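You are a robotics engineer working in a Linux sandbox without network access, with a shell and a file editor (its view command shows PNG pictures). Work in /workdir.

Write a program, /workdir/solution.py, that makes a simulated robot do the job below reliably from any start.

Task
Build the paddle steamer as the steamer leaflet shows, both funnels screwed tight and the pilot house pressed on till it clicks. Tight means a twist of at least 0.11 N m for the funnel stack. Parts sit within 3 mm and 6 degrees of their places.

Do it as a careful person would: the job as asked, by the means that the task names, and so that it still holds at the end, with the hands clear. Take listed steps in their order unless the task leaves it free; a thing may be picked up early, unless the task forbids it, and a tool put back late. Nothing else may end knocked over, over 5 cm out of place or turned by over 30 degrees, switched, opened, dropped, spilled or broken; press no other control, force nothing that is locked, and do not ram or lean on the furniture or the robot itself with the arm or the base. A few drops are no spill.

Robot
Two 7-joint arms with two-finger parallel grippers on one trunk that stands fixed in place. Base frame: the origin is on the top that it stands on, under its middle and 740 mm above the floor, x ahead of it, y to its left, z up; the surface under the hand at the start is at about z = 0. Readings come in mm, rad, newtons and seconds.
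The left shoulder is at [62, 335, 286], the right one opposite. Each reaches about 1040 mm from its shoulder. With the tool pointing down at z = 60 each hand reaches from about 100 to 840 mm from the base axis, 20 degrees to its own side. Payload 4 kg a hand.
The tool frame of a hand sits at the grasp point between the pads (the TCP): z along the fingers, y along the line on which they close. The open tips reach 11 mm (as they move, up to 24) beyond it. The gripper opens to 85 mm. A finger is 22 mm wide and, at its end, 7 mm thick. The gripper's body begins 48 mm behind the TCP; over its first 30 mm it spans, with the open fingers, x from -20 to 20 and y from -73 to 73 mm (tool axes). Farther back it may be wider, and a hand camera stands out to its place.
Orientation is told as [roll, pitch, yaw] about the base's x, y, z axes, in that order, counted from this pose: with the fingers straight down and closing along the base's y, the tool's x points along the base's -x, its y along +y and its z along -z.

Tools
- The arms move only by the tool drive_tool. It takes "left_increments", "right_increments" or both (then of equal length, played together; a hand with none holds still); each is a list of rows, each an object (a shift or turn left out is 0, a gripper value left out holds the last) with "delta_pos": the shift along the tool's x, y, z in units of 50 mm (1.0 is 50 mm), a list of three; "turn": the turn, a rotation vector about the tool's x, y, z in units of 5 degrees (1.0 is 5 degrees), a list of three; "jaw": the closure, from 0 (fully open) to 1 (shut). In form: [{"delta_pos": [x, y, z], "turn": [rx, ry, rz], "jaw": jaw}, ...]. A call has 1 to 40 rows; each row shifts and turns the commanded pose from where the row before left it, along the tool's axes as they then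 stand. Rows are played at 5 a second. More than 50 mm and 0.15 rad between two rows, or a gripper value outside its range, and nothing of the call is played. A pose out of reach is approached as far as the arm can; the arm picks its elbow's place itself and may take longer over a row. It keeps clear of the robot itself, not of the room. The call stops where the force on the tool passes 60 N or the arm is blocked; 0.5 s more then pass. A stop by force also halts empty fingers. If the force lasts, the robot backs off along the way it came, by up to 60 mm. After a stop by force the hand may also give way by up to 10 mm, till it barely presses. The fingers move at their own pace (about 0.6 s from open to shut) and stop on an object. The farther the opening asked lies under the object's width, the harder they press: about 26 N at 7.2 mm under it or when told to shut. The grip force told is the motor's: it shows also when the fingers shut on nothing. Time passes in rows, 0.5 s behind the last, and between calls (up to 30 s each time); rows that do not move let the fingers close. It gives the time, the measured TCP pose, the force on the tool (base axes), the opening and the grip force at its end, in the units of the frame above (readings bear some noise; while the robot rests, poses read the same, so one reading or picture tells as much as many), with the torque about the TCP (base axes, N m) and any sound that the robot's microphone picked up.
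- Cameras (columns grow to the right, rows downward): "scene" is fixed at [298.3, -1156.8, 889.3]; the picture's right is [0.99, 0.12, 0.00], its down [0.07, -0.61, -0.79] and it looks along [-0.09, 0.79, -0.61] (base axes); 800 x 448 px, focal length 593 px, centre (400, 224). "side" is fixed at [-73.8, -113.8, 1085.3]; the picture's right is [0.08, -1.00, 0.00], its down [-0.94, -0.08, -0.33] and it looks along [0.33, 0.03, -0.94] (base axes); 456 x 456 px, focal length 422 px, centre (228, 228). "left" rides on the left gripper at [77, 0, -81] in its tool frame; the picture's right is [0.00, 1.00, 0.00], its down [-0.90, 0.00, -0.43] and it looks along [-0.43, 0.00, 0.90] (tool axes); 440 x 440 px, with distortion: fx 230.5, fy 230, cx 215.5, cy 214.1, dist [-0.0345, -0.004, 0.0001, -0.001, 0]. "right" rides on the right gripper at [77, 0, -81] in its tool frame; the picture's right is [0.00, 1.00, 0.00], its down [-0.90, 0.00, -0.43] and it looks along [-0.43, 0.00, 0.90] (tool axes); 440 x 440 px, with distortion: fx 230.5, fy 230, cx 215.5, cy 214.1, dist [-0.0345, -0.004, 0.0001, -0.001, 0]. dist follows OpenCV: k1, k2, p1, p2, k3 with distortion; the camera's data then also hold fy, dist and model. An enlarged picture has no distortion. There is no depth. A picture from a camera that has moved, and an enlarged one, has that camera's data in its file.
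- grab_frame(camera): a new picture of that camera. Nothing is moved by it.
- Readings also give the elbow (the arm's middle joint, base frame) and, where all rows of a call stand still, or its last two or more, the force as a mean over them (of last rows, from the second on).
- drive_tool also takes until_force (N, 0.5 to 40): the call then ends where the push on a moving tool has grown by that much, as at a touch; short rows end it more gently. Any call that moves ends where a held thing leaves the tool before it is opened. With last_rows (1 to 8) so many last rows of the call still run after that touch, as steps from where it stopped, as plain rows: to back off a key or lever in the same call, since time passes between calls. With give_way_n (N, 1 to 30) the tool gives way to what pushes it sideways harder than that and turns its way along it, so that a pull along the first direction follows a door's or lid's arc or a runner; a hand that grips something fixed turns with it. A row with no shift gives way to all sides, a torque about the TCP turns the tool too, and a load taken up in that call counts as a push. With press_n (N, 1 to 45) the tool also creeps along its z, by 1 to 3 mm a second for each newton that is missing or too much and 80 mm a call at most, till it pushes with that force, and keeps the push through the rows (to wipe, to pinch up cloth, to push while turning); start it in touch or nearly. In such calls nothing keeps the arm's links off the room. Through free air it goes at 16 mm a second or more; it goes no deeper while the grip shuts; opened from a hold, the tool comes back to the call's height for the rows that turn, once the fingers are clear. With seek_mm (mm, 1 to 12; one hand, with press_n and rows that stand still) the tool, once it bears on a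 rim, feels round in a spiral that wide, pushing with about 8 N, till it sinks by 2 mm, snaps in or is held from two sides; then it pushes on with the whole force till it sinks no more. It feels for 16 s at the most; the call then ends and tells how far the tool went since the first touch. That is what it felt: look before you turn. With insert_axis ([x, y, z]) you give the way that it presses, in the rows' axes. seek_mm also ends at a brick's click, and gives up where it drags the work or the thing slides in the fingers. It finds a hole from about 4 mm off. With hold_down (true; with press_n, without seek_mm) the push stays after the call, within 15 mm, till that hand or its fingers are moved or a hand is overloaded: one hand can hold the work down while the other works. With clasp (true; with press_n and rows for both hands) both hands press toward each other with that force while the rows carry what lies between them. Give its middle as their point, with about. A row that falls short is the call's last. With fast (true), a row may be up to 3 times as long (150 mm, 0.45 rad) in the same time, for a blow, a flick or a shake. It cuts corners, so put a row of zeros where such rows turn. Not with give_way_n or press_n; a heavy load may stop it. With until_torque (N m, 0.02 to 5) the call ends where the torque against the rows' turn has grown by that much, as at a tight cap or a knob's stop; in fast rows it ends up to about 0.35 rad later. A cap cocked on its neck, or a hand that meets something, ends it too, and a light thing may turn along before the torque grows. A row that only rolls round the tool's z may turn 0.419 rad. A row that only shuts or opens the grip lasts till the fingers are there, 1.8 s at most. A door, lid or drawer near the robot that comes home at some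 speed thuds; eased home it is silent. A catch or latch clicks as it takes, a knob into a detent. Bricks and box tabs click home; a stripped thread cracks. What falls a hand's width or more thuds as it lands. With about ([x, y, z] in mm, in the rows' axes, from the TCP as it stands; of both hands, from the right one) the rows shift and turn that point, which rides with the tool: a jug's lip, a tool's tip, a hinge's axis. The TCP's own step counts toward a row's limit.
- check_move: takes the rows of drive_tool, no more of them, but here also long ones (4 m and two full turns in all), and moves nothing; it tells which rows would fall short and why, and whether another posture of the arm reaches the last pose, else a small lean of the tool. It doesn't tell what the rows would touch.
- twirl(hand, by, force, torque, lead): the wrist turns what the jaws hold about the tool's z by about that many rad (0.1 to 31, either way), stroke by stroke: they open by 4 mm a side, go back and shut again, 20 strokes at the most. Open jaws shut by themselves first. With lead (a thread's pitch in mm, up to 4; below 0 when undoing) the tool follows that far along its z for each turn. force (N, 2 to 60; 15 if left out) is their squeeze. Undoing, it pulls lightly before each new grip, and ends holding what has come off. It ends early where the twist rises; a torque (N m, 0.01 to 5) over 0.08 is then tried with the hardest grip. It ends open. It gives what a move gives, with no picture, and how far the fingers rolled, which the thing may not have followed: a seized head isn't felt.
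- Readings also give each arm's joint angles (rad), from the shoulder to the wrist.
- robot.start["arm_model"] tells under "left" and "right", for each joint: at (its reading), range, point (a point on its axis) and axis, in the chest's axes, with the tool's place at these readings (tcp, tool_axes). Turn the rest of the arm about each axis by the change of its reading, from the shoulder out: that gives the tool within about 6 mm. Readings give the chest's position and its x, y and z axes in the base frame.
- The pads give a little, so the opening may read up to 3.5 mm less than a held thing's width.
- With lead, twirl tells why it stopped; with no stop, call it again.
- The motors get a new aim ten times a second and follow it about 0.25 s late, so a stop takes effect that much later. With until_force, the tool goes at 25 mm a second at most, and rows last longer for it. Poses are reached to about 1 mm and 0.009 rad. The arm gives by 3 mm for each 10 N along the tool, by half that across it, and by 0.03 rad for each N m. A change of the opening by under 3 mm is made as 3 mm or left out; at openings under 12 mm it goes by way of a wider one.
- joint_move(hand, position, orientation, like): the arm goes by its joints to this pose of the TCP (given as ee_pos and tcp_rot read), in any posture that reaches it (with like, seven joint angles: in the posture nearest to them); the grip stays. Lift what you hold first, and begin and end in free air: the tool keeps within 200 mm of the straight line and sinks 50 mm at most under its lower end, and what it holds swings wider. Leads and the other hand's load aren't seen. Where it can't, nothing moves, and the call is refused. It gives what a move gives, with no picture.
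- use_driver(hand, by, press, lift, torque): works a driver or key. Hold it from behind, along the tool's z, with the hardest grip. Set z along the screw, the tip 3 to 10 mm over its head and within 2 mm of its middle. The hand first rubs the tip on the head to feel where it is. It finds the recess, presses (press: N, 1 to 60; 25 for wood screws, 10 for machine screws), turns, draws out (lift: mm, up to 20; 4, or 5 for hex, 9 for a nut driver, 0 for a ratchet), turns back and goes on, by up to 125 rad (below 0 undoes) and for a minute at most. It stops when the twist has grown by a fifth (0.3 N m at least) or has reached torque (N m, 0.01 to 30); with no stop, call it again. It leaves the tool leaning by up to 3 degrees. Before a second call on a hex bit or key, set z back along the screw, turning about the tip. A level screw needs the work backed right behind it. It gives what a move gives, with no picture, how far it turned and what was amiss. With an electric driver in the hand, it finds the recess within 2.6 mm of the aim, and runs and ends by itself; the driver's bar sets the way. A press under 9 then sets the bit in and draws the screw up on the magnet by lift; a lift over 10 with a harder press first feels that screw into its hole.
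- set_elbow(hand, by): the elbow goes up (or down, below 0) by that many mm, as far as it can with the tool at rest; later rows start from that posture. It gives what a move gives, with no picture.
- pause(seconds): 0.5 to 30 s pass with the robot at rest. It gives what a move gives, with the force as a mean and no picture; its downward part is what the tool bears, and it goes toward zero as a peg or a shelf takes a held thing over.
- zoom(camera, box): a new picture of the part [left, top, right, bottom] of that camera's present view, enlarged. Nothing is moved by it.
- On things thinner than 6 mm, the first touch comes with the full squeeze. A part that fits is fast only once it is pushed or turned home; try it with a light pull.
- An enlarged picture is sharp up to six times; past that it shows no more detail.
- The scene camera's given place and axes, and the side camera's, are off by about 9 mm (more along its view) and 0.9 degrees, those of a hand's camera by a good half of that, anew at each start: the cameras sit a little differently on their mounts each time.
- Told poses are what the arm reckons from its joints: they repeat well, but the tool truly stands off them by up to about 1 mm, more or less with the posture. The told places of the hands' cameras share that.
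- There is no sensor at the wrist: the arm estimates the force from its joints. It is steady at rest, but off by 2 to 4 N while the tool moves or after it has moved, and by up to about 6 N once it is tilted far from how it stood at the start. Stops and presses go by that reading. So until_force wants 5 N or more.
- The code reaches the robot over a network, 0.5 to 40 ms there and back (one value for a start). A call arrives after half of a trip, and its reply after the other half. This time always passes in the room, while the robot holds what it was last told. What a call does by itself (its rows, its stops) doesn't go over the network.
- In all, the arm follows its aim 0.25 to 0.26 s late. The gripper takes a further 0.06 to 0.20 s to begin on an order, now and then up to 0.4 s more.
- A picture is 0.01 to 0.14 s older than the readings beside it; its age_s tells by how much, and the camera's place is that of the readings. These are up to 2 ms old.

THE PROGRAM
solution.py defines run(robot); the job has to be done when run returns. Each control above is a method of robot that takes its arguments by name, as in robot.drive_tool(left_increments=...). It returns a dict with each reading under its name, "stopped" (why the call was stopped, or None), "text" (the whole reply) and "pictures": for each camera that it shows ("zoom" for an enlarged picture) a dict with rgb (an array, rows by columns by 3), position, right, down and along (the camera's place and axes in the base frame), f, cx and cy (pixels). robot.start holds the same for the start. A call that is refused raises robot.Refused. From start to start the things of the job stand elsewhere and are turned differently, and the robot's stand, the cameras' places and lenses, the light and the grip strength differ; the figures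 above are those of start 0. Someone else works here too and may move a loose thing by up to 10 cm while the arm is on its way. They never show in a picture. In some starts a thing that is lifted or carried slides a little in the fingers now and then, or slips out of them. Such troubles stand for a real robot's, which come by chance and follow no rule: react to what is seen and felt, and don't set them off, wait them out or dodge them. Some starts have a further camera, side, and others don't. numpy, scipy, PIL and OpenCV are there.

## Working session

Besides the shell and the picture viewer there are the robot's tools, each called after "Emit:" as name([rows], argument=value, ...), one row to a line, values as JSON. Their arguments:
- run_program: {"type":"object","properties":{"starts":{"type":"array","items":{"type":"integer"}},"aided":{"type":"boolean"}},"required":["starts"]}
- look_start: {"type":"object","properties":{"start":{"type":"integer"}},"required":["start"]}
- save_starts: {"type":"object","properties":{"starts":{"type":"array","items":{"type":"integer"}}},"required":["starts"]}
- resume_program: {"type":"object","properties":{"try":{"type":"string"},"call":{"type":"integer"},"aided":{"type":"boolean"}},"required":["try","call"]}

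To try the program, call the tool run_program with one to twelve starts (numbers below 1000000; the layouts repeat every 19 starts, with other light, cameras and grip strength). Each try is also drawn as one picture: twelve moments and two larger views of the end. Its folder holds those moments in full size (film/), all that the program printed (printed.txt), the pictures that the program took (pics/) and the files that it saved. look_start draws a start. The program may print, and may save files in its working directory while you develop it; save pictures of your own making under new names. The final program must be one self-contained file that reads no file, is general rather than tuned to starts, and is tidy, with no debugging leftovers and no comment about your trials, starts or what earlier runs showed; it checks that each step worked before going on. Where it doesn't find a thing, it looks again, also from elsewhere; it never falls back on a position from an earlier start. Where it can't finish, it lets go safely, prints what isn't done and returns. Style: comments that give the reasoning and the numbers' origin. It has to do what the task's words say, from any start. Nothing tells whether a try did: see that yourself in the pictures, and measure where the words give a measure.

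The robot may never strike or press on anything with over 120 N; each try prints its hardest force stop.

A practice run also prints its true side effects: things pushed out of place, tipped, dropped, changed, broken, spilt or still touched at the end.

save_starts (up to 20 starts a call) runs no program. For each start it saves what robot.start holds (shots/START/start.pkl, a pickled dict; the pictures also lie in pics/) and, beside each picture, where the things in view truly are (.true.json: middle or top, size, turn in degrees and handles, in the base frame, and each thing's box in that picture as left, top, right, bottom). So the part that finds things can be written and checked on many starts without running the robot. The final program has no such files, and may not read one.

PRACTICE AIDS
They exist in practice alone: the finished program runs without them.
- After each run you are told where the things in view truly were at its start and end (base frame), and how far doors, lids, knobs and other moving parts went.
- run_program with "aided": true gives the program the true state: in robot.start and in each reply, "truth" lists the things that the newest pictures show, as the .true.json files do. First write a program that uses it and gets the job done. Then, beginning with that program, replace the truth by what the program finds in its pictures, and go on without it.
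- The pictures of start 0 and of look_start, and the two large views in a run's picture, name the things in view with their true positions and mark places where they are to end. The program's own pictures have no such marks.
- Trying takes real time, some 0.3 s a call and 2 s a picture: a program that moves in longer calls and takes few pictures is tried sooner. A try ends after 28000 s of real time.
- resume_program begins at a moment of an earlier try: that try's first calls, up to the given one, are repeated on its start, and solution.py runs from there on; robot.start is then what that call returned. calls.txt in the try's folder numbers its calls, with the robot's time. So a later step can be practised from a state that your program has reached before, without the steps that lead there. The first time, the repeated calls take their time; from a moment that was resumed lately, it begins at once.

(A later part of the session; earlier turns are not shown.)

```bash
cd /workdir && cat src/a_geometry.py src/b_shape.py
```

```text
import itertools

import cv2
import numpy as np
from scipy import ndimage
from scipy.spatial.transform import Rotation

X, Y, Z = np.eye(3)
rad = np.radians


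# ----------------------------------------------------------------------------------------------
# Geometry. Lengths are in mm; a pose is a 4 x 4 matrix, and most helpers take stacks of them.
# ----------------------------------------------------------------------------------------------

def norm(v):
    return np.linalg.norm(v, axis=-1)


def unit(v):
    return v / np.maximum(norm(v), 1e-9)[..., None]


def wrap(angle):
    return (angle + np.pi) % (2 * np.pi) - np.pi


def rot(axis, angle):
    """Rotation matrices about one axis."""
    k = np.cross(np.eye(3), unit(np.asarray(axis, float)))
    angle = np.asarray(angle, float)[..., None, None]
    return np.eye(3) + np.sin(angle) * k + (1 - np.cos(angle)) * (k @ k)


def pose(position=(0, 0, 0), axes=np.eye(3)):
    position, axes = np.asarray(position, float), np.asarray(axes, float)
    out = np.zeros(np.broadcast_shapes(position.shape[:-1], axes.shape[:-2]) + (4, 4))
    out[..., :3, :3], out[..., :3, 3], out[..., 3, 3] = axes, position, 1
    return out


def inverse(T):
    return np.linalg.inv(T)


def apply(T, points):
    return points @ np.swapaxes(T[..., :3, :3], -1, -2) + T[..., None, :3, 3]


def shifted(T, offset):
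    return pose(offset) @ T


def nudged(T, step):
    """T moved by step[:3] and turned about its own origin by the rotation vector step[3:]."""
    return pose(T[..., :3, 3] + step[..., :3], Rotation.from_rotvec(step[..., 3:]).as_matrix() @ T[..., :3, :3])


def difference(A, B):
    """The step that nudges B onto A."""
    turn = Rotation.from_matrix(A[..., :3, :3] @ np.swapaxes(B[..., :3, :3], -1, -2)).as_rotvec()
    return np.concatenate([A[..., :3, 3] - B[..., :3, 3], turn], -1)


def swing(a, b):
    """The smallest rotation that turns the direction a onto b."""
    axis = np.cross(a, b)
    return rot(axis if norm(axis) > 1e-6 else np.cross(a, [0.6, 0.8, 0.1]), np.arctan2(norm(axis), np.dot(a, b)))


def degrees_between(a, b):
    return np.degrees(np.arccos(np.clip(np.sum(unit(a) * unit(b), -1), -1, 1)))


class Solids:
    """A set of boxes and (elliptic) cylinders, for clearances and for lines of sight."""

    def __init__(self, poses=(), halves=(), round_=()):
        self.poses = np.reshape(np.array(poses, float), (-1, 4, 4))
        self.halves = np.reshape(np.array(halves, float), (-1, 3))
        self.round = np.array(round_, bool)

    def __add__(self, other):
        return Solids(np.concatenate([self.poses, other.poses]), np.concatenate([self.halves, other.halves]),
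                      np.concatenate([self.round, other.round]))

    def at(self, T):
        return Solids(T @ self.poses, self.halves, self.round)

    def only(self, keep):
        return Solids(self.poses[keep], self.halves[keep], self.round[keep])

    def local(self, points):
        """The points in each solid's own frame: (..., solids, 3)."""
        axes = self.poses[:, :3, :3]
        flat = points @ axes.transpose(1, 0, 2).reshape(3, -1)
        return flat.reshape(points.shape[:-1] + (len(axes), 3)) - np.einsum('si,sij->sj', self.poses[:, :3, 3], axes)

    def distances(self, points):
        """Signed distance of each point from each solid."""
        p = np.abs(self.local(points))
        x, y, z = np.moveaxis(p - self.halves, -1, 0)
        a, b = self.halves[:, 0], self.halves[:, 1]
        u, v = p[..., 0] / a, p[..., 1] / b + 1e-9
        size = np.hypot(u, v)
        side = np.where(self.round, size * (size - 1) / np.hypot(u / a, v / b),
                        np.hypot(np.maximum(x, 0), np.maximum(y, 0)) + np.minimum(np.maximum(x, y), 0))
        return np.hypot(np.maximum(side, 0), np.maximum(z, 0)) + np.minimum(np.maximum(side, z), 0)

    def clearance(self, points, radii=0.0, reach=40.0):
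        """For each ball its distance from the nearest solid, counted up to reach."""
        flat = points.reshape(-1, 3)
        radii = np.broadcast_to(radii, points.shape[:-1]).ravel()
        best = np.full(len(flat), float(reach))
        extents = np.einsum('sij,sj->si', np.abs(self.poses[:, :3, :3]), self.halves) + reach
        low, high = (flat - radii[:, None]).T.copy(), (flat + radii[:, None]).T.copy()
        for k, (centre, extent) in enumerate(zip(self.poses[:, :3, 3], extents)):
            near = np.flatnonzero(low[2] < centre[2] + extent[2])
            for i in (0, 1):
                near = near[(low[i, near] < centre[i] + extent[i]) & (high[i, near] > centre[i] - extent[i])]
            if len(near):
                best[near] = np.minimum(best[near], self.only([k]).distances(flat[near])[:, 0] - radii[near])
        return best.reshape(points.shape[:-1])

    def hide(self, eye, points, shrink=0.0):
        """Which of the points cannot be seen from the eye."""
        halves = self.halves - shrink
        keep = (halves > 0).all(1)
        solids, halves = self.only(keep), halves[keep]
        start = solids.local(points) / halves
        way = solids.local(eye) / halves - start + 1e-9
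        t0, t1 = (-1 - start) / way, (1 - start) / way
        enter, leave = np.minimum(t0, t1), np.maximum(t0, t1)
        a = (way[..., :2] ** 2).sum(-1)
        b = (way[..., :2] * start[..., :2]).sum(-1)
        root = np.sqrt(np.maximum(b * b - a * ((start[..., :2] ** 2).sum(-1) - 1), 0))
        enter = np.maximum(enter.max(-1), np.where(solids.round, (-b - root) / a, 0))
        leave = np.minimum(leave.min(-1), np.where(solids.round, (-b + root) / a, 1))
        return (np.maximum(enter, 0) < np.minimum(leave, 1)).any(-1)


def block(low, high, round_=False):
    low, high = np.array(low, float), np.array(high, float)
    return Solids(pose((low + high) / 2), (high - low) / 2, [round_])


def rod(a, b, radius):
    return Solids(pose((a + b) / 2, swing(Z, unit(b - a))), [radius, radius, norm(b - a) / 2], [True])


# ----------------------------------------------------------------------------------------------
# Shapes. A part is a list of pieces; its edges and its coloured surface follow from that list.
# ----------------------------------------------------------------------------------------------

class Piece:
    """A box or a cylinder that runs along its own z from z0 to z1. taper scales its top face.
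    A piece of paint (a window, the mouth of a hole) shows in pictures but is not in the way."""

    def __init__(self, colour, x, y, z0, z1, half_x, half_y, round_, taper=(1, 1), axes=np.eye(3), paint=False):
        self.colour, self.round, self.paint = colour, round_, paint
        self.pose = pose(axes=axes) @ pose([x, y, (z0 + z1) / 2])
        self.half = np.array([half_x, half_y, (z1 - z0) / 2], float)
        self.taper = np.array(taper, float)

    def section(self, z):
        return self.half[:2] * (1 + (self.taper - 1) * (z[..., None] / self.half[2] + 1) / 2)

    def contains(self, points):
        p = apply(inverse(self.pose), points)
        uv = np.abs(p[:, :2]) / np.maximum(self.section(p[:, 2]), 1e-6)
        return (np.abs(p[:, 2]) < self.half[2]) & ((norm(uv) if self.round else uv.max(1)) < 1)

    def wall(self, uv, outward, z):
        """Points and normals of the side wall, at the places uv of the unit outline."""
        size = np.maximum(self.section(z), 1e-3)
        flat = unit(outward / size)
        slope = (flat * uv * self.half[:2] * (self.taper - 1)).sum(-1) / (2 * self.half[2])
        return np.c_[uv * size, z], unit(np.c_[flat, -slope])

    def outline(self, step):
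        """Places round the unit outline, their outward directions and their spacing in mm."""
        if self.round:
            count = max(12, 4 * round(np.pi * self.half[:2].mean() / 2 / step))
            angle = (np.arange(count) + 0.5) * 2 * np.pi / count
            uv = np.c_[np.cos(angle), np.sin(angle)]
            return uv, uv, norm(uv[:, ::-1] * self.half[:2]) * 2 * np.pi / count
        rows = []
        for axis, sign in itertools.product((0, 1), (-1, 1)):
            along = spread(1, step / self.half[1 - axis])
            outward = sign * np.eye(2)[axis]
            rows += [(*(outward + t * np.eye(2)[1 - axis]), *outward, 2 * self.half[1 - axis] / len(along))
                     for t in along]
        rows = np.array(rows)
        return rows[:, :2], rows[:, 2:4], rows[:, 4]

    def edges(self, step):
        """Rows of (point, the normals of the two faces that meet there)."""
        uv, outward, _ = self.outline(step)
        rows = []
        for sign in (-1, 1):
            points, normals = self.wall(uv, outward, np.full(len(uv), sign * self.half[2]))
            rows.append(np.stack([points, normals, np.tile(sign * Z, (len(uv), 1))], 1))
        if not self.round:
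            z = spread(self.half[2], step)
            for corner in itertools.product((-1, 1), (-1, 1)):
                uv = np.tile(corner, (len(z), 1))
                points, first = self.wall(uv, uv * [1, 0], z)
                rows.append(np.stack([points, first, self.wall(uv, uv * [0, 1], z)[1]], 1))
        rows = np.concatenate(rows) @ self.pose[:3, :3].T
        rows[:, 0] += self.pose[:3, 3]
        return rows

    def surface(self, step):
        """Points, normals and areas that cover the piece."""
        uv, outward, length = self.outline(step)
        levels = spread(self.half[2], step)
        rows = [np.c_[np.hstack(self.wall(uv, outward, np.full(len(uv), z))), length * 2 * self.half[2] / len(levels)]
                for z in levels]
        for sign in (-1, 1):
            size = self.section(np.array(sign * self.half[2]))
            xy = np.array(list(itertools.product(spread(size[0], step), spread(size[1], step))))
            area = 4 * size.prod() / len(xy)
            xy = xy[norm(xy / np.maximum(size, 1e-6)) < (1 if self.round else 2)]
            rows.append(np.c_[xy, np.tile([sign * self.half[2], 0, 0, sign, area], (len(xy), 1))])
        rows = np.concatenate(rows)
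        return apply(self.pose, rows[:, :3]), rows[:, 3:6] @ self.pose[:3, :3].T, rows[:, 6]


def spread(half, step):
    """The middles of equal cells, about step long, that fill the range from -half to half."""
    count = max(1, round(2 * half / step))
    return ((np.arange(count) + 0.5) / count * 2 - 1) * half


def box(colour, x0, x1, y0, y1, z0, z1, **more):
    return Piece(colour, (x0 + x1) / 2, (y0 + y1) / 2, z0, z1, abs(x1 - x0) / 2, abs(y1 - y0) / 2, False, **more)


def turned(colour, profile, x=0, y=0, **more):
    """A part off the lathe, from its (z, radius) profile."""
    return [Piece(colour, x, y, z0, z1, r0, r0, True, (r1 / r0, r1 / r0), **more)
            for (z0, r0), (z1, r1) in zip(profile, profile[1:]) if z1 > z0]


class Shape:
    """What the cameras can see of a part, and what is in the way of the hand."""

    def __init__(self, pieces, step):
        self.pieces, self.step = pieces, step
        bodies = [p for p in pieces if not p.paint]
        self.solids = Solids([p.pose for p in bodies], [p.half * [*np.maximum(p.taper, 1), 1] for p in bodies],
                             [p.round for p in bodies])
        self.core = Solids(self.solids.poses, [p.half * [*np.minimum(p.taper, 1), 1] for p in bodies],
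                           self.solids.round)
        edges, skin = [], []
        for piece in pieces:
            rows = piece.edges(step)
            p, a, b = rows[:, 0], 0.2 * rows[:, 1], 0.2 * rows[:, 2]
            # No edge shows where a face runs on into another piece of the same colour.
            alike = [other for other in pieces if other is not piece and other.colour == piece.colour]
            seam = self.inside(p + 0.5 * a - 2 * b, alike) | self.inside(p + 0.5 * b - 2 * a, alike)
            rows = rows[~seam & ~self.inside(p + a + b, bodies) if piece.paint else ~seam]
            edges.append((rows, np.full(len(rows), piece.colour)))
            points, normals, areas = piece.surface(2 * step)
            bare = ~self.inside(points + 0.03 * normals, [other for other in pieces if other is not piece])
            skin.append((points[bare], normals[bare], areas[bare], np.full(bare.sum(), piece.colour)))
        self.edges, self.edge_colours = map(np.concatenate, zip(*edges))
        self.points, self.normals, self.areas, self.colours = map(np.concatenate, zip(*skin))
        self.corners = self.edges[:, 0]
        self.middle = (self.corners.min(0) + self.corners.max(0)) / 2
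        self.radius = norm(self.corners - self.middle).max()
        limbs = [(piece.pose, z, piece.section(z)[0], piece.half[0] * (piece.taper[0] - 1) / (2 * piece.half[2]),
                  piece.colour) for piece in bodies if piece.round and piece.half[0] == piece.half[1]
                 for z in spread(piece.half[2], step)]
        self.limbs = [np.array(column) for column in zip(*limbs)]

    @staticmethod
    def inside(points, pieces):
        return np.any([np.zeros(len(points), bool)] + [piece.contains(points) for piece in pieces], 0)

    def contour(self, eye):
        """The edges that face an eye (in the part's frame): points, tangents, outward directions
        (zero for a crease between two visible faces) and colours."""
        points, first, second = np.moveaxis(self.edges, 1, 0)
        sight = unit(eye - points)
        facing = np.stack([(first * sight).sum(1), (second * sight).sum(1)])
        outward = (first + second) * (facing.min(0) < 0)[:, None]
        keep = facing.max(0) > 0.12
        out = [[points[keep]], [unit(np.cross(first, second))[keep]], [outward[keep]], [self.edge_colours[keep]]]
        if self.limbs:
            # The outline of a turned piece lies where its normal is square to the line of sight.
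            poses, z, radius, slope, colours = self.limbs
            local = np.einsum('nij,ni->nj', poses[:, :3, :3], eye - poses[:, :3, 3])
            cosine = (radius - slope * (z - local[:, 2])) / np.maximum(norm(local[:, :2]), 1e-6)
            keep = np.abs(cosine) < 0.9
            for sign in (-1, 1):
                angle = np.arctan2(local[:, 1], local[:, 0]) + sign * np.arccos(np.clip(cosine, -1, 1))
                radial = np.c_[np.cos(angle), np.sin(angle), 0 * angle]
                rows = np.stack([radial * radius[:, None] + z[:, None] * Z, unit(radial * slope[:, None] + Z), radial])
                rows = np.einsum('nij,knj->kni', poses[:, :3, :3], rows)
                rows[0] += poses[:, :3, 3]
                for target, column in zip(out, [*rows, colours]):
                    target.append(column[keep])
        points, tangents, outward, colours = map(np.concatenate, out)
        seen = ~self.core.hide(eye, points, 0.25)
        return points[seen], tangents[seen], outward[seen], colours[seen]
```

```bash
cd /workdir && cat src/e_arm.py dev/collect.py
```

```text
# ----------------------------------------------------------------------------------------------
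# The robot: kinematics, the room that it takes up, and its moves.
# ----------------------------------------------------------------------------------------------

TOOL_DOWN = np.diag([-1.0, 1.0, -1.0])  # the tool's axes at roll = pitch = yaw = 0
CAMERA_MOUNT = pose([77, 0, -81], np.c_[Y, unit(np.array([-0.9, 0, -0.43])), unit(np.array([-0.43, 0, 0.9]))])
FULL_OPEN = 85.0
SWIVELS = rad([0, -20, 20, -42, 42, -68, 68])  # the elbow's places to choose from; 0 is straight up
ELBOW_UP = np.array([0, 0.3, 0, 1.5, 0, 1.0, 0])
PARKED = np.array([0, -0.5, 0, 1.1, 0, 1.5, 0])  # folded up above its own foot, out of the other's way
LIMIT_MARGIN = 0.09  # rad kept from every joint's end


class Trouble(Exception):
    """A step did not go as planned; the caller looks again and tries anew."""


def tip_reach(gap):
    """How far the finger tips stand beyond the TCP: they swing on 57 mm links, from 11 mm (open) to 24."""
    return 24 - 57.15 + np.sqrt(57.15 ** 2 - (np.asarray(gap) / 2 - 5.3) ** 2)


def finger_balls(gap):
    """Rows (x, y, z, radius) in the tool frame. A pad is 22 x 37 mm and 7 thick at its end, 13 farther up."""
    tip, rows = tip_reach(gap), []
    for side in (-1, 1):
        for x in (-11, 0, 11):
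            rows += [(x, side * (gap / 2 + y), tip, 0) for y in (0, 7)]
            rows += [(x, side * (gap / 2 + y), tip - z, 0) for y in (0, 13) for z in (7, 17, 27, 36)]
        knuckle, elbow = np.array([side * (gap / 2 + 16), tip - 49]), np.array([side * (48 + gap / 8), -62 - gap / 8])
        rows += [(x, *(knuckle + (elbow - knuckle) * t), 14) for x in (-5, 5) for t in (0, 0.5, 1)]
    return np.array(rows, float)


# Palm, gripper body and wrist, plug box, camera with its bracket, and the wrist's housing.
BODY_BALLS = np.array([(0, y, -68, 20) for y in (-20, 0, 20)] + [(0, 0, z, 40) for z in (-112, -140, -175, -210, -250)]
                      + [(-40, 0, -88, 22), (-40, 0, -104, 22), (81, 0, -95, 24), (50, 0, -110, 15),
                         (58, 22, -165, 32), (58, -22, -165, 32)], float)
LINK_RADII = np.array([52, 52, 52, 60, 70, 55, 48, 45, 48, 58.0])  # five balls on each of upper arm and forearm


def hand_balls(gap):
    return np.vstack([finger_balls(gap), BODY_BALLS])


def hand_screen(gap):
    """The hand as its own camera sees it, a little enlarged."""
    tip = tip_reach(gap)
    screen = block([-23, -42, -100], [23, 42, -46])
    for side in (-1, 1):
        for x, inner, outer, z0, z1 in ((12, -0.5, 14.5, -38, 0.7), (20, -4, 32, -62, -36), (20, -30, 34, -90, -56)):
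            ys = sorted([side * (gap / 2 + inner), side * (gap / 2 + outer)])
            screen += block([-x, ys[0], tip + z0], [x, ys[1], tip + z1])
    return screen


class Arm:
    """One arm: its model from robot.start, its latest readings and its camera's calibration."""

    def __init__(self, start, name):
        self.name = name
        model = start["arm_model"][name]
        points = np.vstack([model["point"], model["tcp"]])
        axes, tool = unit(np.array(model["axis"])), np.array(model["tool_axes"]).T
        for i in reversed(range(7)):  # turn the model back to all joints at zero: the arm stands straight up
            back = rot(axes[i], -model["at"][i])
            points[i + 1:] = (points[i + 1:] - points[i]) @ back.T + points[i]
            axes[i + 1:], tool = axes[i + 1:] @ back.T, back @ tool
        self.points, self.axes, self.tool_axes = points + start["chest position"], np.round(axes), np.round(tool)
        self.low, self.high = np.array(model["range"]).T
        self.shoulder = np.array([*self.points[0, :2], self.points[1, 2]])
        self.side = np.sign(self.shoulder[1])
        self.foot = rod(self.shoulder * [1, 1, 0], self.shoulder, 50)
        self.column = self.foot + rod(self.shoulder - 70 * Z, self.shoulder + 50 * Z, 72)
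        self.camera_error = np.zeros(6)
        self.load = np.zeros((0, 4))  # balls on the part that the hand holds, in the tool frame
        self.read(start)

    def read(self, reply):
        if self.name + "_ee_pos" in reply:
            turn = Rotation.from_euler("xyz", reply[self.name + "_tcp_rot"]).as_matrix()
            self.tool = pose(reply[self.name + "_ee_pos"], turn @ TOOL_DOWN)
            self.joints = np.array(reply[self.name + "_joint angles"], float)
            self.gap = float(np.clip(reply[self.name + "_finger_gap"], 0, FULL_OPEN))
            self.force = np.array(reply[self.name + "_force"], float)
            self.moment = np.array(reply[self.name + "_moment"], float)

    def forward(self, q):
        """A point on each joint, the joints' axes and the tool's pose."""
        turn, points, axes = np.eye(3), [np.broadcast_to(self.points[0], q.shape[:-1] + (3,))], []
        for i in range(7):
            turn = turn @ rot(self.axes[i], q[..., i])
            axes.append(turn @ self.axes[i])
            points.append(points[-1] + turn @ (self.points[i + 1] - self.points[i]))
        return np.stack(points[:7], -2), np.stack(axes, -2), pose(points[7], turn @ self.tool_axes)

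    def solve(self, tool, swivel):
        """Joint angles in closed form, leaving out the links' few mm of side offset. NaN: out of reach."""
        upper, fore, hand = np.diff(self.points[[1, 3, 5, 7], 2])
        line = tool[..., :3, 3] - hand * tool[..., :3, 2] - self.shoulder
        length, line = norm(line), unit(line)
        bend = np.arccos(np.clip((length ** 2 - upper ** 2 - fore ** 2) / (2 * upper * fore), -1, 1))
        lift = np.arctan2(fore * np.sin(bend), upper + fore * np.cos(bend))[..., None]
        aside = unit(np.cross(Z, line))
        out = np.cos(swivel)[..., None] * np.cross(line, aside) + np.sin(swivel)[..., None] * aside
        z, y = line * np.cos(lift) + out * np.sin(lift), np.cross(out, line)
        shoulder = np.stack([np.cross(y, z), y, z], -1)
        wrist = np.swapaxes(shoulder @ rot(Y, bend), -1, -2) @ tool[..., :3, :3] @ self.tool_axes.T
        signs = self.axes.sum(1)

        def angles(m, joints):  # z-y-z angles; of the two solutions the one whose first joint is turned less
            t = np.stack([np.arctan2(m[..., 1, 2], m[..., 0, 2]), np.arccos(np.clip(m[..., 2, 2], -1, 1)),
                          np.arctan2(m[..., 2, 1], -m[..., 2, 0])], -1)
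            flip = np.abs(t[..., :1]) > np.where(t[..., 1:2] > 0.6, 2.4, np.pi / 2)
            return np.where(flip, wrap(t * [1, -1, 1] + [np.pi, 0, np.pi]), t) * signs[joints]

        bend = np.where(bend > 0.25, bend, np.nan) + 0 * swivel
        return np.concatenate([angles(shoulder, slice(0, 3)), bend[..., None], angles(wrist, slice(4, 7))], -1)

    def follow(self, q, tool, steps=5):
        """The posture near q that puts the tool at a pose (damped least squares)."""
        for _ in range(steps):
            points, axes, now = self.forward(q)
            rows = np.concatenate([np.cross(axes, now[..., None, :3, 3] - points) / 300, axes], -1)
            error = difference(tool, now) / [300, 300, 300, 1, 1, 1]
            normal = np.swapaxes(rows, -1, -2) @ rows + 1e-4 * np.eye(6)
            q = q + np.clip((rows @ np.linalg.solve(normal, error[..., None]))[..., 0], -0.4, 0.4)
        return q

    def slack(self, q):
        return np.minimum(q - self.low, self.high - q).min(-1)

    def link_balls(self, points):
        t = np.linspace(0.2, 1, 5)[:, None]
        return np.concatenate([points[..., [a], :] * (1 - t) + points[..., [b], :] * t for a, b in ((1, 3), (3, 5))], -2)

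    def body(self):
        """The arm as it stands now, as an obstacle for the other one."""
        p, tool = self.forward(self.joints)[0], self.tool
        reach = max([tip_reach(self.gap), *(self.load[:, 2] + self.load[:, 3])])
        return (self.column + rod(p[1], p[3] + 60 * unit(p[3] - p[1]), 72) + rod(p[3], p[5] + 55 * unit(p[5] - p[3]), 62)
                + rod(p[5], tool[:3, 3] - 130 * tool[:3, 2], 52)
                + (block([-58, -55, -200], [102, 55, -72]) + block([-22, -75, -90], [22, 75, reach])).at(tool))

    def hand_clearance(self, tool, balls, solids):
        return (solids + self.column).clearance(apply(tool, balls[:, :3]), balls[:, 3]).min(-1)

    def link_clearance(self, q, solids):
        """Clearance of upper arm and forearm from the solids, and of the hand from its own upper arm."""
        points, _, tool = self.forward(q)
        links = self.link_balls(points)
        own = norm(apply(tool, BODY_BALLS[:, :3])[..., None, :] - links[..., None, :5, :])
        own = (own - BODY_BALLS[:, 3:] - LINK_RADII[:5]).min((-1, -2))
        return np.minimum(solids.clearance(links, LINK_RADII).min(-1), own)

    def postures(self, strokes, solids, start=None):
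        """For each stroke (tool poses along a short straight move) the best posture at its first pose, and
        a cost that counts joint travel, swivel and nearness to limits; infinite where there is none."""
        start = self.joints if start is None else start
        q = self.solve(strokes[:, None], SWIVELS[:, None])
        with np.errstate(invalid="ignore"):
            slack = self.slack(q).min(-1)
            good = (slack > LIMIT_MARGIN) & (np.abs(q - q[:, :, :1]).max((-1, -2)) < 1.0)
        cost = np.full(good.shape, np.inf)
        if good.any():
            room = self.link_clearance(q[good], solids).min(-1)
            travel = np.abs(q[:, :, 0] - np.reshape(start, (-1, 1, 7)))[good].max(-1)
            straight_wrist = np.maximum(0.35 - np.abs(q[good][..., 5]).min(-1), 0)
            cost[good] = np.where(room > 15, 0.25 * travel + 0.3 * np.abs(SWIVELS * good)[good] + 3 * straight_wrist
                                  + 3 * np.maximum(0.3 - slack[good], 0) + (40 - np.minimum(room, 40)) / 50, np.inf)
        best, rows = cost.argmin(1), np.arange(len(strokes))
        return q[rows, best, 0], cost[rows, best]

    def route(self, goal, solids):
        """Postures to pass, with straight lines in joint space between them, or None."""
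        balls = np.vstack([hand_balls(self.gap), self.load])

        def clearance(q):
            return np.minimum(self.link_clearance(q, solids), self.hand_clearance(self.forward(q)[2], balls, solids))

        ends = np.array([self.joints, goal])
        end_room, known = clearance(ends), {}

        def free(a, b):
            if (a.tobytes(), b.tobytes()) not in known:
                q = np.linspace(a, b, int(np.abs(a - b).max() / 0.035) + 3)
                # Ask for 25 mm, but less close to an end that has less itself.
                wanted = np.minimum(25, (end_room - 2 + 40 * np.abs(q[:, None] - ends).max(-1)).min(-1))
                known[a.tobytes(), b.tobytes()] = bool((clearance(q) > wanted).all())
            return known[a.tobytes(), b.tobytes()]

        def stops(q):
            tool = self.forward(q)[2]
            back = [shifted(tool, way) for way in (60 * Z, 150 * Z, -90 * tool[:3, 2], [-80, 0, 200])]
            heading = np.arctan2(*(tool[:3, 3] - self.shoulder)[1::-1]) * self.axes[0, 2]
            found = [*self.follow(np.tile(q, (4, 1)), np.array(back), 8), np.r_[heading, -0.2, 0, 1.75, 0, 1.3, q[6]],
                     np.r_[PARKED[:6], q[6]]]
            return [[]] + [[stop] for stop in found if self.slack(stop) > LIMIT_MARGIN]

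        routes = [[self.joints, *a, *b, goal] for a in stops(self.joints) for b in stops(goal)]
        for route in sorted(routes, key=lambda r: (np.abs(np.diff(r, axis=0)).max(1) + 0.3).sum()):
            if all(free(a, b) for a, b in zip(route, route[1:])):
                return route[1:]
        return None


class Robot:
    """The robot's controls, with poses in the base frame."""

    def __init__(self, robot):
        self.robot = robot
        self.arms = [Arm(robot.start, name) for name in ("left", "right")]

    def other(self, arm):
        return self.arms[arm is self.arms[0]]

    def call(self, control, **arguments):
        try:
            reply = getattr(self.robot, control)(**arguments)
        except self.robot.Refused as refusal:
            raise Trouble(f"{control} was refused: {refusal}") from None
        for arm in self.arms:
            arm.read(reply)
        return reply

    def swing_to(self, arm, goal):
        """Along a straight line in joint space. Long lines go in parts, so that joint_move, which keeps
        the tool near a straight line in space, has no cause to take another way."""
        while True:
            q = np.linspace(arm.joints, goal, 21)
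            path = arm.forward(q)[2][:, :3, 3]
            last = 20
            while last > 2 and (norm(path[:last + 1] - np.linspace(path[0], path[last], last + 1)).max() > 110
                                or path[:last + 1, 2].min() < min(path[0, 2], path[last, 2]) - 30):
                last -= 2
            tool = arm.forward(q[last])[2]
            angles = Rotation.from_matrix(tool[:3, :3] @ TOOL_DOWN).as_euler("xyz")
            reply = self.call("joint_move", hand=arm.name, position=tool[:3, 3].tolist(), orientation=angles.tolist(),
                              like=q[last].tolist())
            if reply["stopped"] or norm(arm.tool[:3, 3] - tool[:3, 3]) > 6:
                raise Trouble(f"the {arm.name} arm was stopped on its way: {reply['stopped']}")
            if last == 20:
                return

    def drive(self, arm, *tools, step=20.0, gap=None, **options):
        """Straight through the given tool poses, by step mm a row."""
        rows, now = [], arm.tool
        for tool in tools:
            change, start = difference(tool, now), now
            count = int(max(norm(change[:3]) / step, norm(change[3:]) / 0.1)) + 1
            for k in range(1, count + 1):
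                following = nudged(start, change * k / count)
                move = inverse(now) @ following
                rows.append({"delta_pos": (move[:3, 3] / 50).tolist(),
                             "turn": (Rotation.from_matrix(move[:3, :3]).as_rotvec(degrees=True) / 5).tolist()})
                now = following
        if gap is not None:
            rows[0]["jaw"] = float(np.clip(1 - gap / FULL_OPEN, 0, 1))
        for first in range(0, len(rows), 40):
            reply = self.call("drive_tool", **{arm.name + "_increments": rows[first:first + 40]}, **options)
            if reply["stopped"]:
                break
        return reply

    def jaws(self, arm, gap):
        jaw = float(np.clip(1 - gap / FULL_OPEN, 0, 1))
        return self.call("drive_tool", **{arm.name + "_increments": [{"jaw": jaw}]})

import pickle,time
def run(robot):
    R=Robot(robot);T=robot.start['truth'];shots=[]
    d=[t for t in T if t['name']=='tower leaflet'][0]['centre'][1]+275
    hull=[t for t in T if t['name']=='steamer hull'][0];Th=pose([*hull['centre'][:2],0],rot(Z,rad(hull['yaw'])))
    Rl=rot(Y,rad(27))
    room=block([-900,-2000,-100],[2000,2000,115])+block([-900,550+d,0],[2000,2000,2000])+block([660,-2000,0],[2000,2000,2000])+block([-900,-2000,0],[2000,-640+d,200])+rod(np.array([0,0,0.]),np.array([-200,0,800.]),45)
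    lx=[t for t in T if t['name']=='tower leaflet'][0]['centre'][0]-115
    room+=block([0,-2000,0],[200,2000,300]).at(pose([lx,0,0],Rl))
    def go(a,q):
        r=a.route(q,room+R.other(a).body())
        if r is None: raise Trouble('no route')
        for x in r: R.swing_to(a,x)
    def to(a,tools,extra=0):
        S=room+R.other(a).body();q,c=a.postures(tools[:,None],S);c=c+extra+np.where(a.hand_clearance(tools,hand_balls(85),S)>15,0,np.inf)
        for i in np.argsort(c)[:4]:
            if c[i]<np.inf:
                try: go(a,a.follow(q[i],tools[i]));return True
                except Trouble as e: print(e)
        print('no pose')
    def snap(a,box,tag):
        z=R.call('zoom',camera=a.name,box=[float(x) for x in box])['pictures']['zoom']
        shots.append(dict(tag=tag,hand=a.name,pose=(a.tool[:3,3],a.tool[:3,:3]),q=a.joints,gap=a.gap,zoom=z))
    def snapat(a,P,r,tag):
        p=apply(inverse(a.tool@CAMERA_MOUNT),P[None])[0];u=p[:2]/p[2]*230+215;r=np.clip(r*230/p[2],37,220);u=np.clip(u,r,440-r);snap(a,[*(u-r),*(u+r)],tag)
    for a in R.arms:
        R.drive(a,shifted(a.tool,[-30,0,60]),step=45)
    for a in R.arms: go(a,np.r_[PARKED[:6],a.joints[6]*.5])
    for a in R.arms:
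        for y in ((430+d*.7,180+d*.6) if a.side>0 else (-450+d*.8,-170+d*.7)):
            tools=np.array([pose([330,y,370],rot(Z,rad(180))@rot(Y,rad(p))@TOOL_DOWN) for p in (0,8)])
            if to(a,tools,np.array([0,1.])):
                snap(a,[0,0,440,440],'wide')
                for b in ([0,30,220,250],[220,30,440,250]): snap(a,b,'tile')
        for k,(az,el) in enumerate(((0,88),(90,58),(180,58),(270,58))):
            c=apply(Th,np.array([[0,0,40.]]))[0];az=rad(az+hull['yaw']);v=np.array([np.cos(rad(el))*np.cos(az),np.cos(rad(el))*np.sin(az),np.sin(rad(el))])
            tools=np.array([pose(c+v*270,swing(Z,-v)@rot(Z,r)@rot(X,-.2))@inverse(CAMERA_MOUNT) for r in rad(np.arange(0,360,30))])
            want=[0,-1.5,0,1.5][k]
            q=a.solve(tools,np.zeros(len(tools)))
            if to(a,tools,np.nan_to_num(np.abs(q[:,6]-want))):
                for x in (-100,0,100): snapat(a,apply(Th,np.array([[x,0,40.]]))[0],70,'hull')
        if hull['centre'][0]>305:
            goal=shifted(a.tool,[3,4,20]);out=[]
            for k in range(5):
                R.drive(a,goal);out.append(difference(a.tool,goal)*[1,1,1,57,57,57])
            for k in range(2):
                R.drive(a,a.tool);out.append(difference(a.tool,goal)*[1,1,1,57,57,57])
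            print(np.round(out,2))
        go(a,np.r_[PARKED[:6],a.joints[6]*.5])
    pickle.dump(shots,open('shots.pkl','wb'))
```

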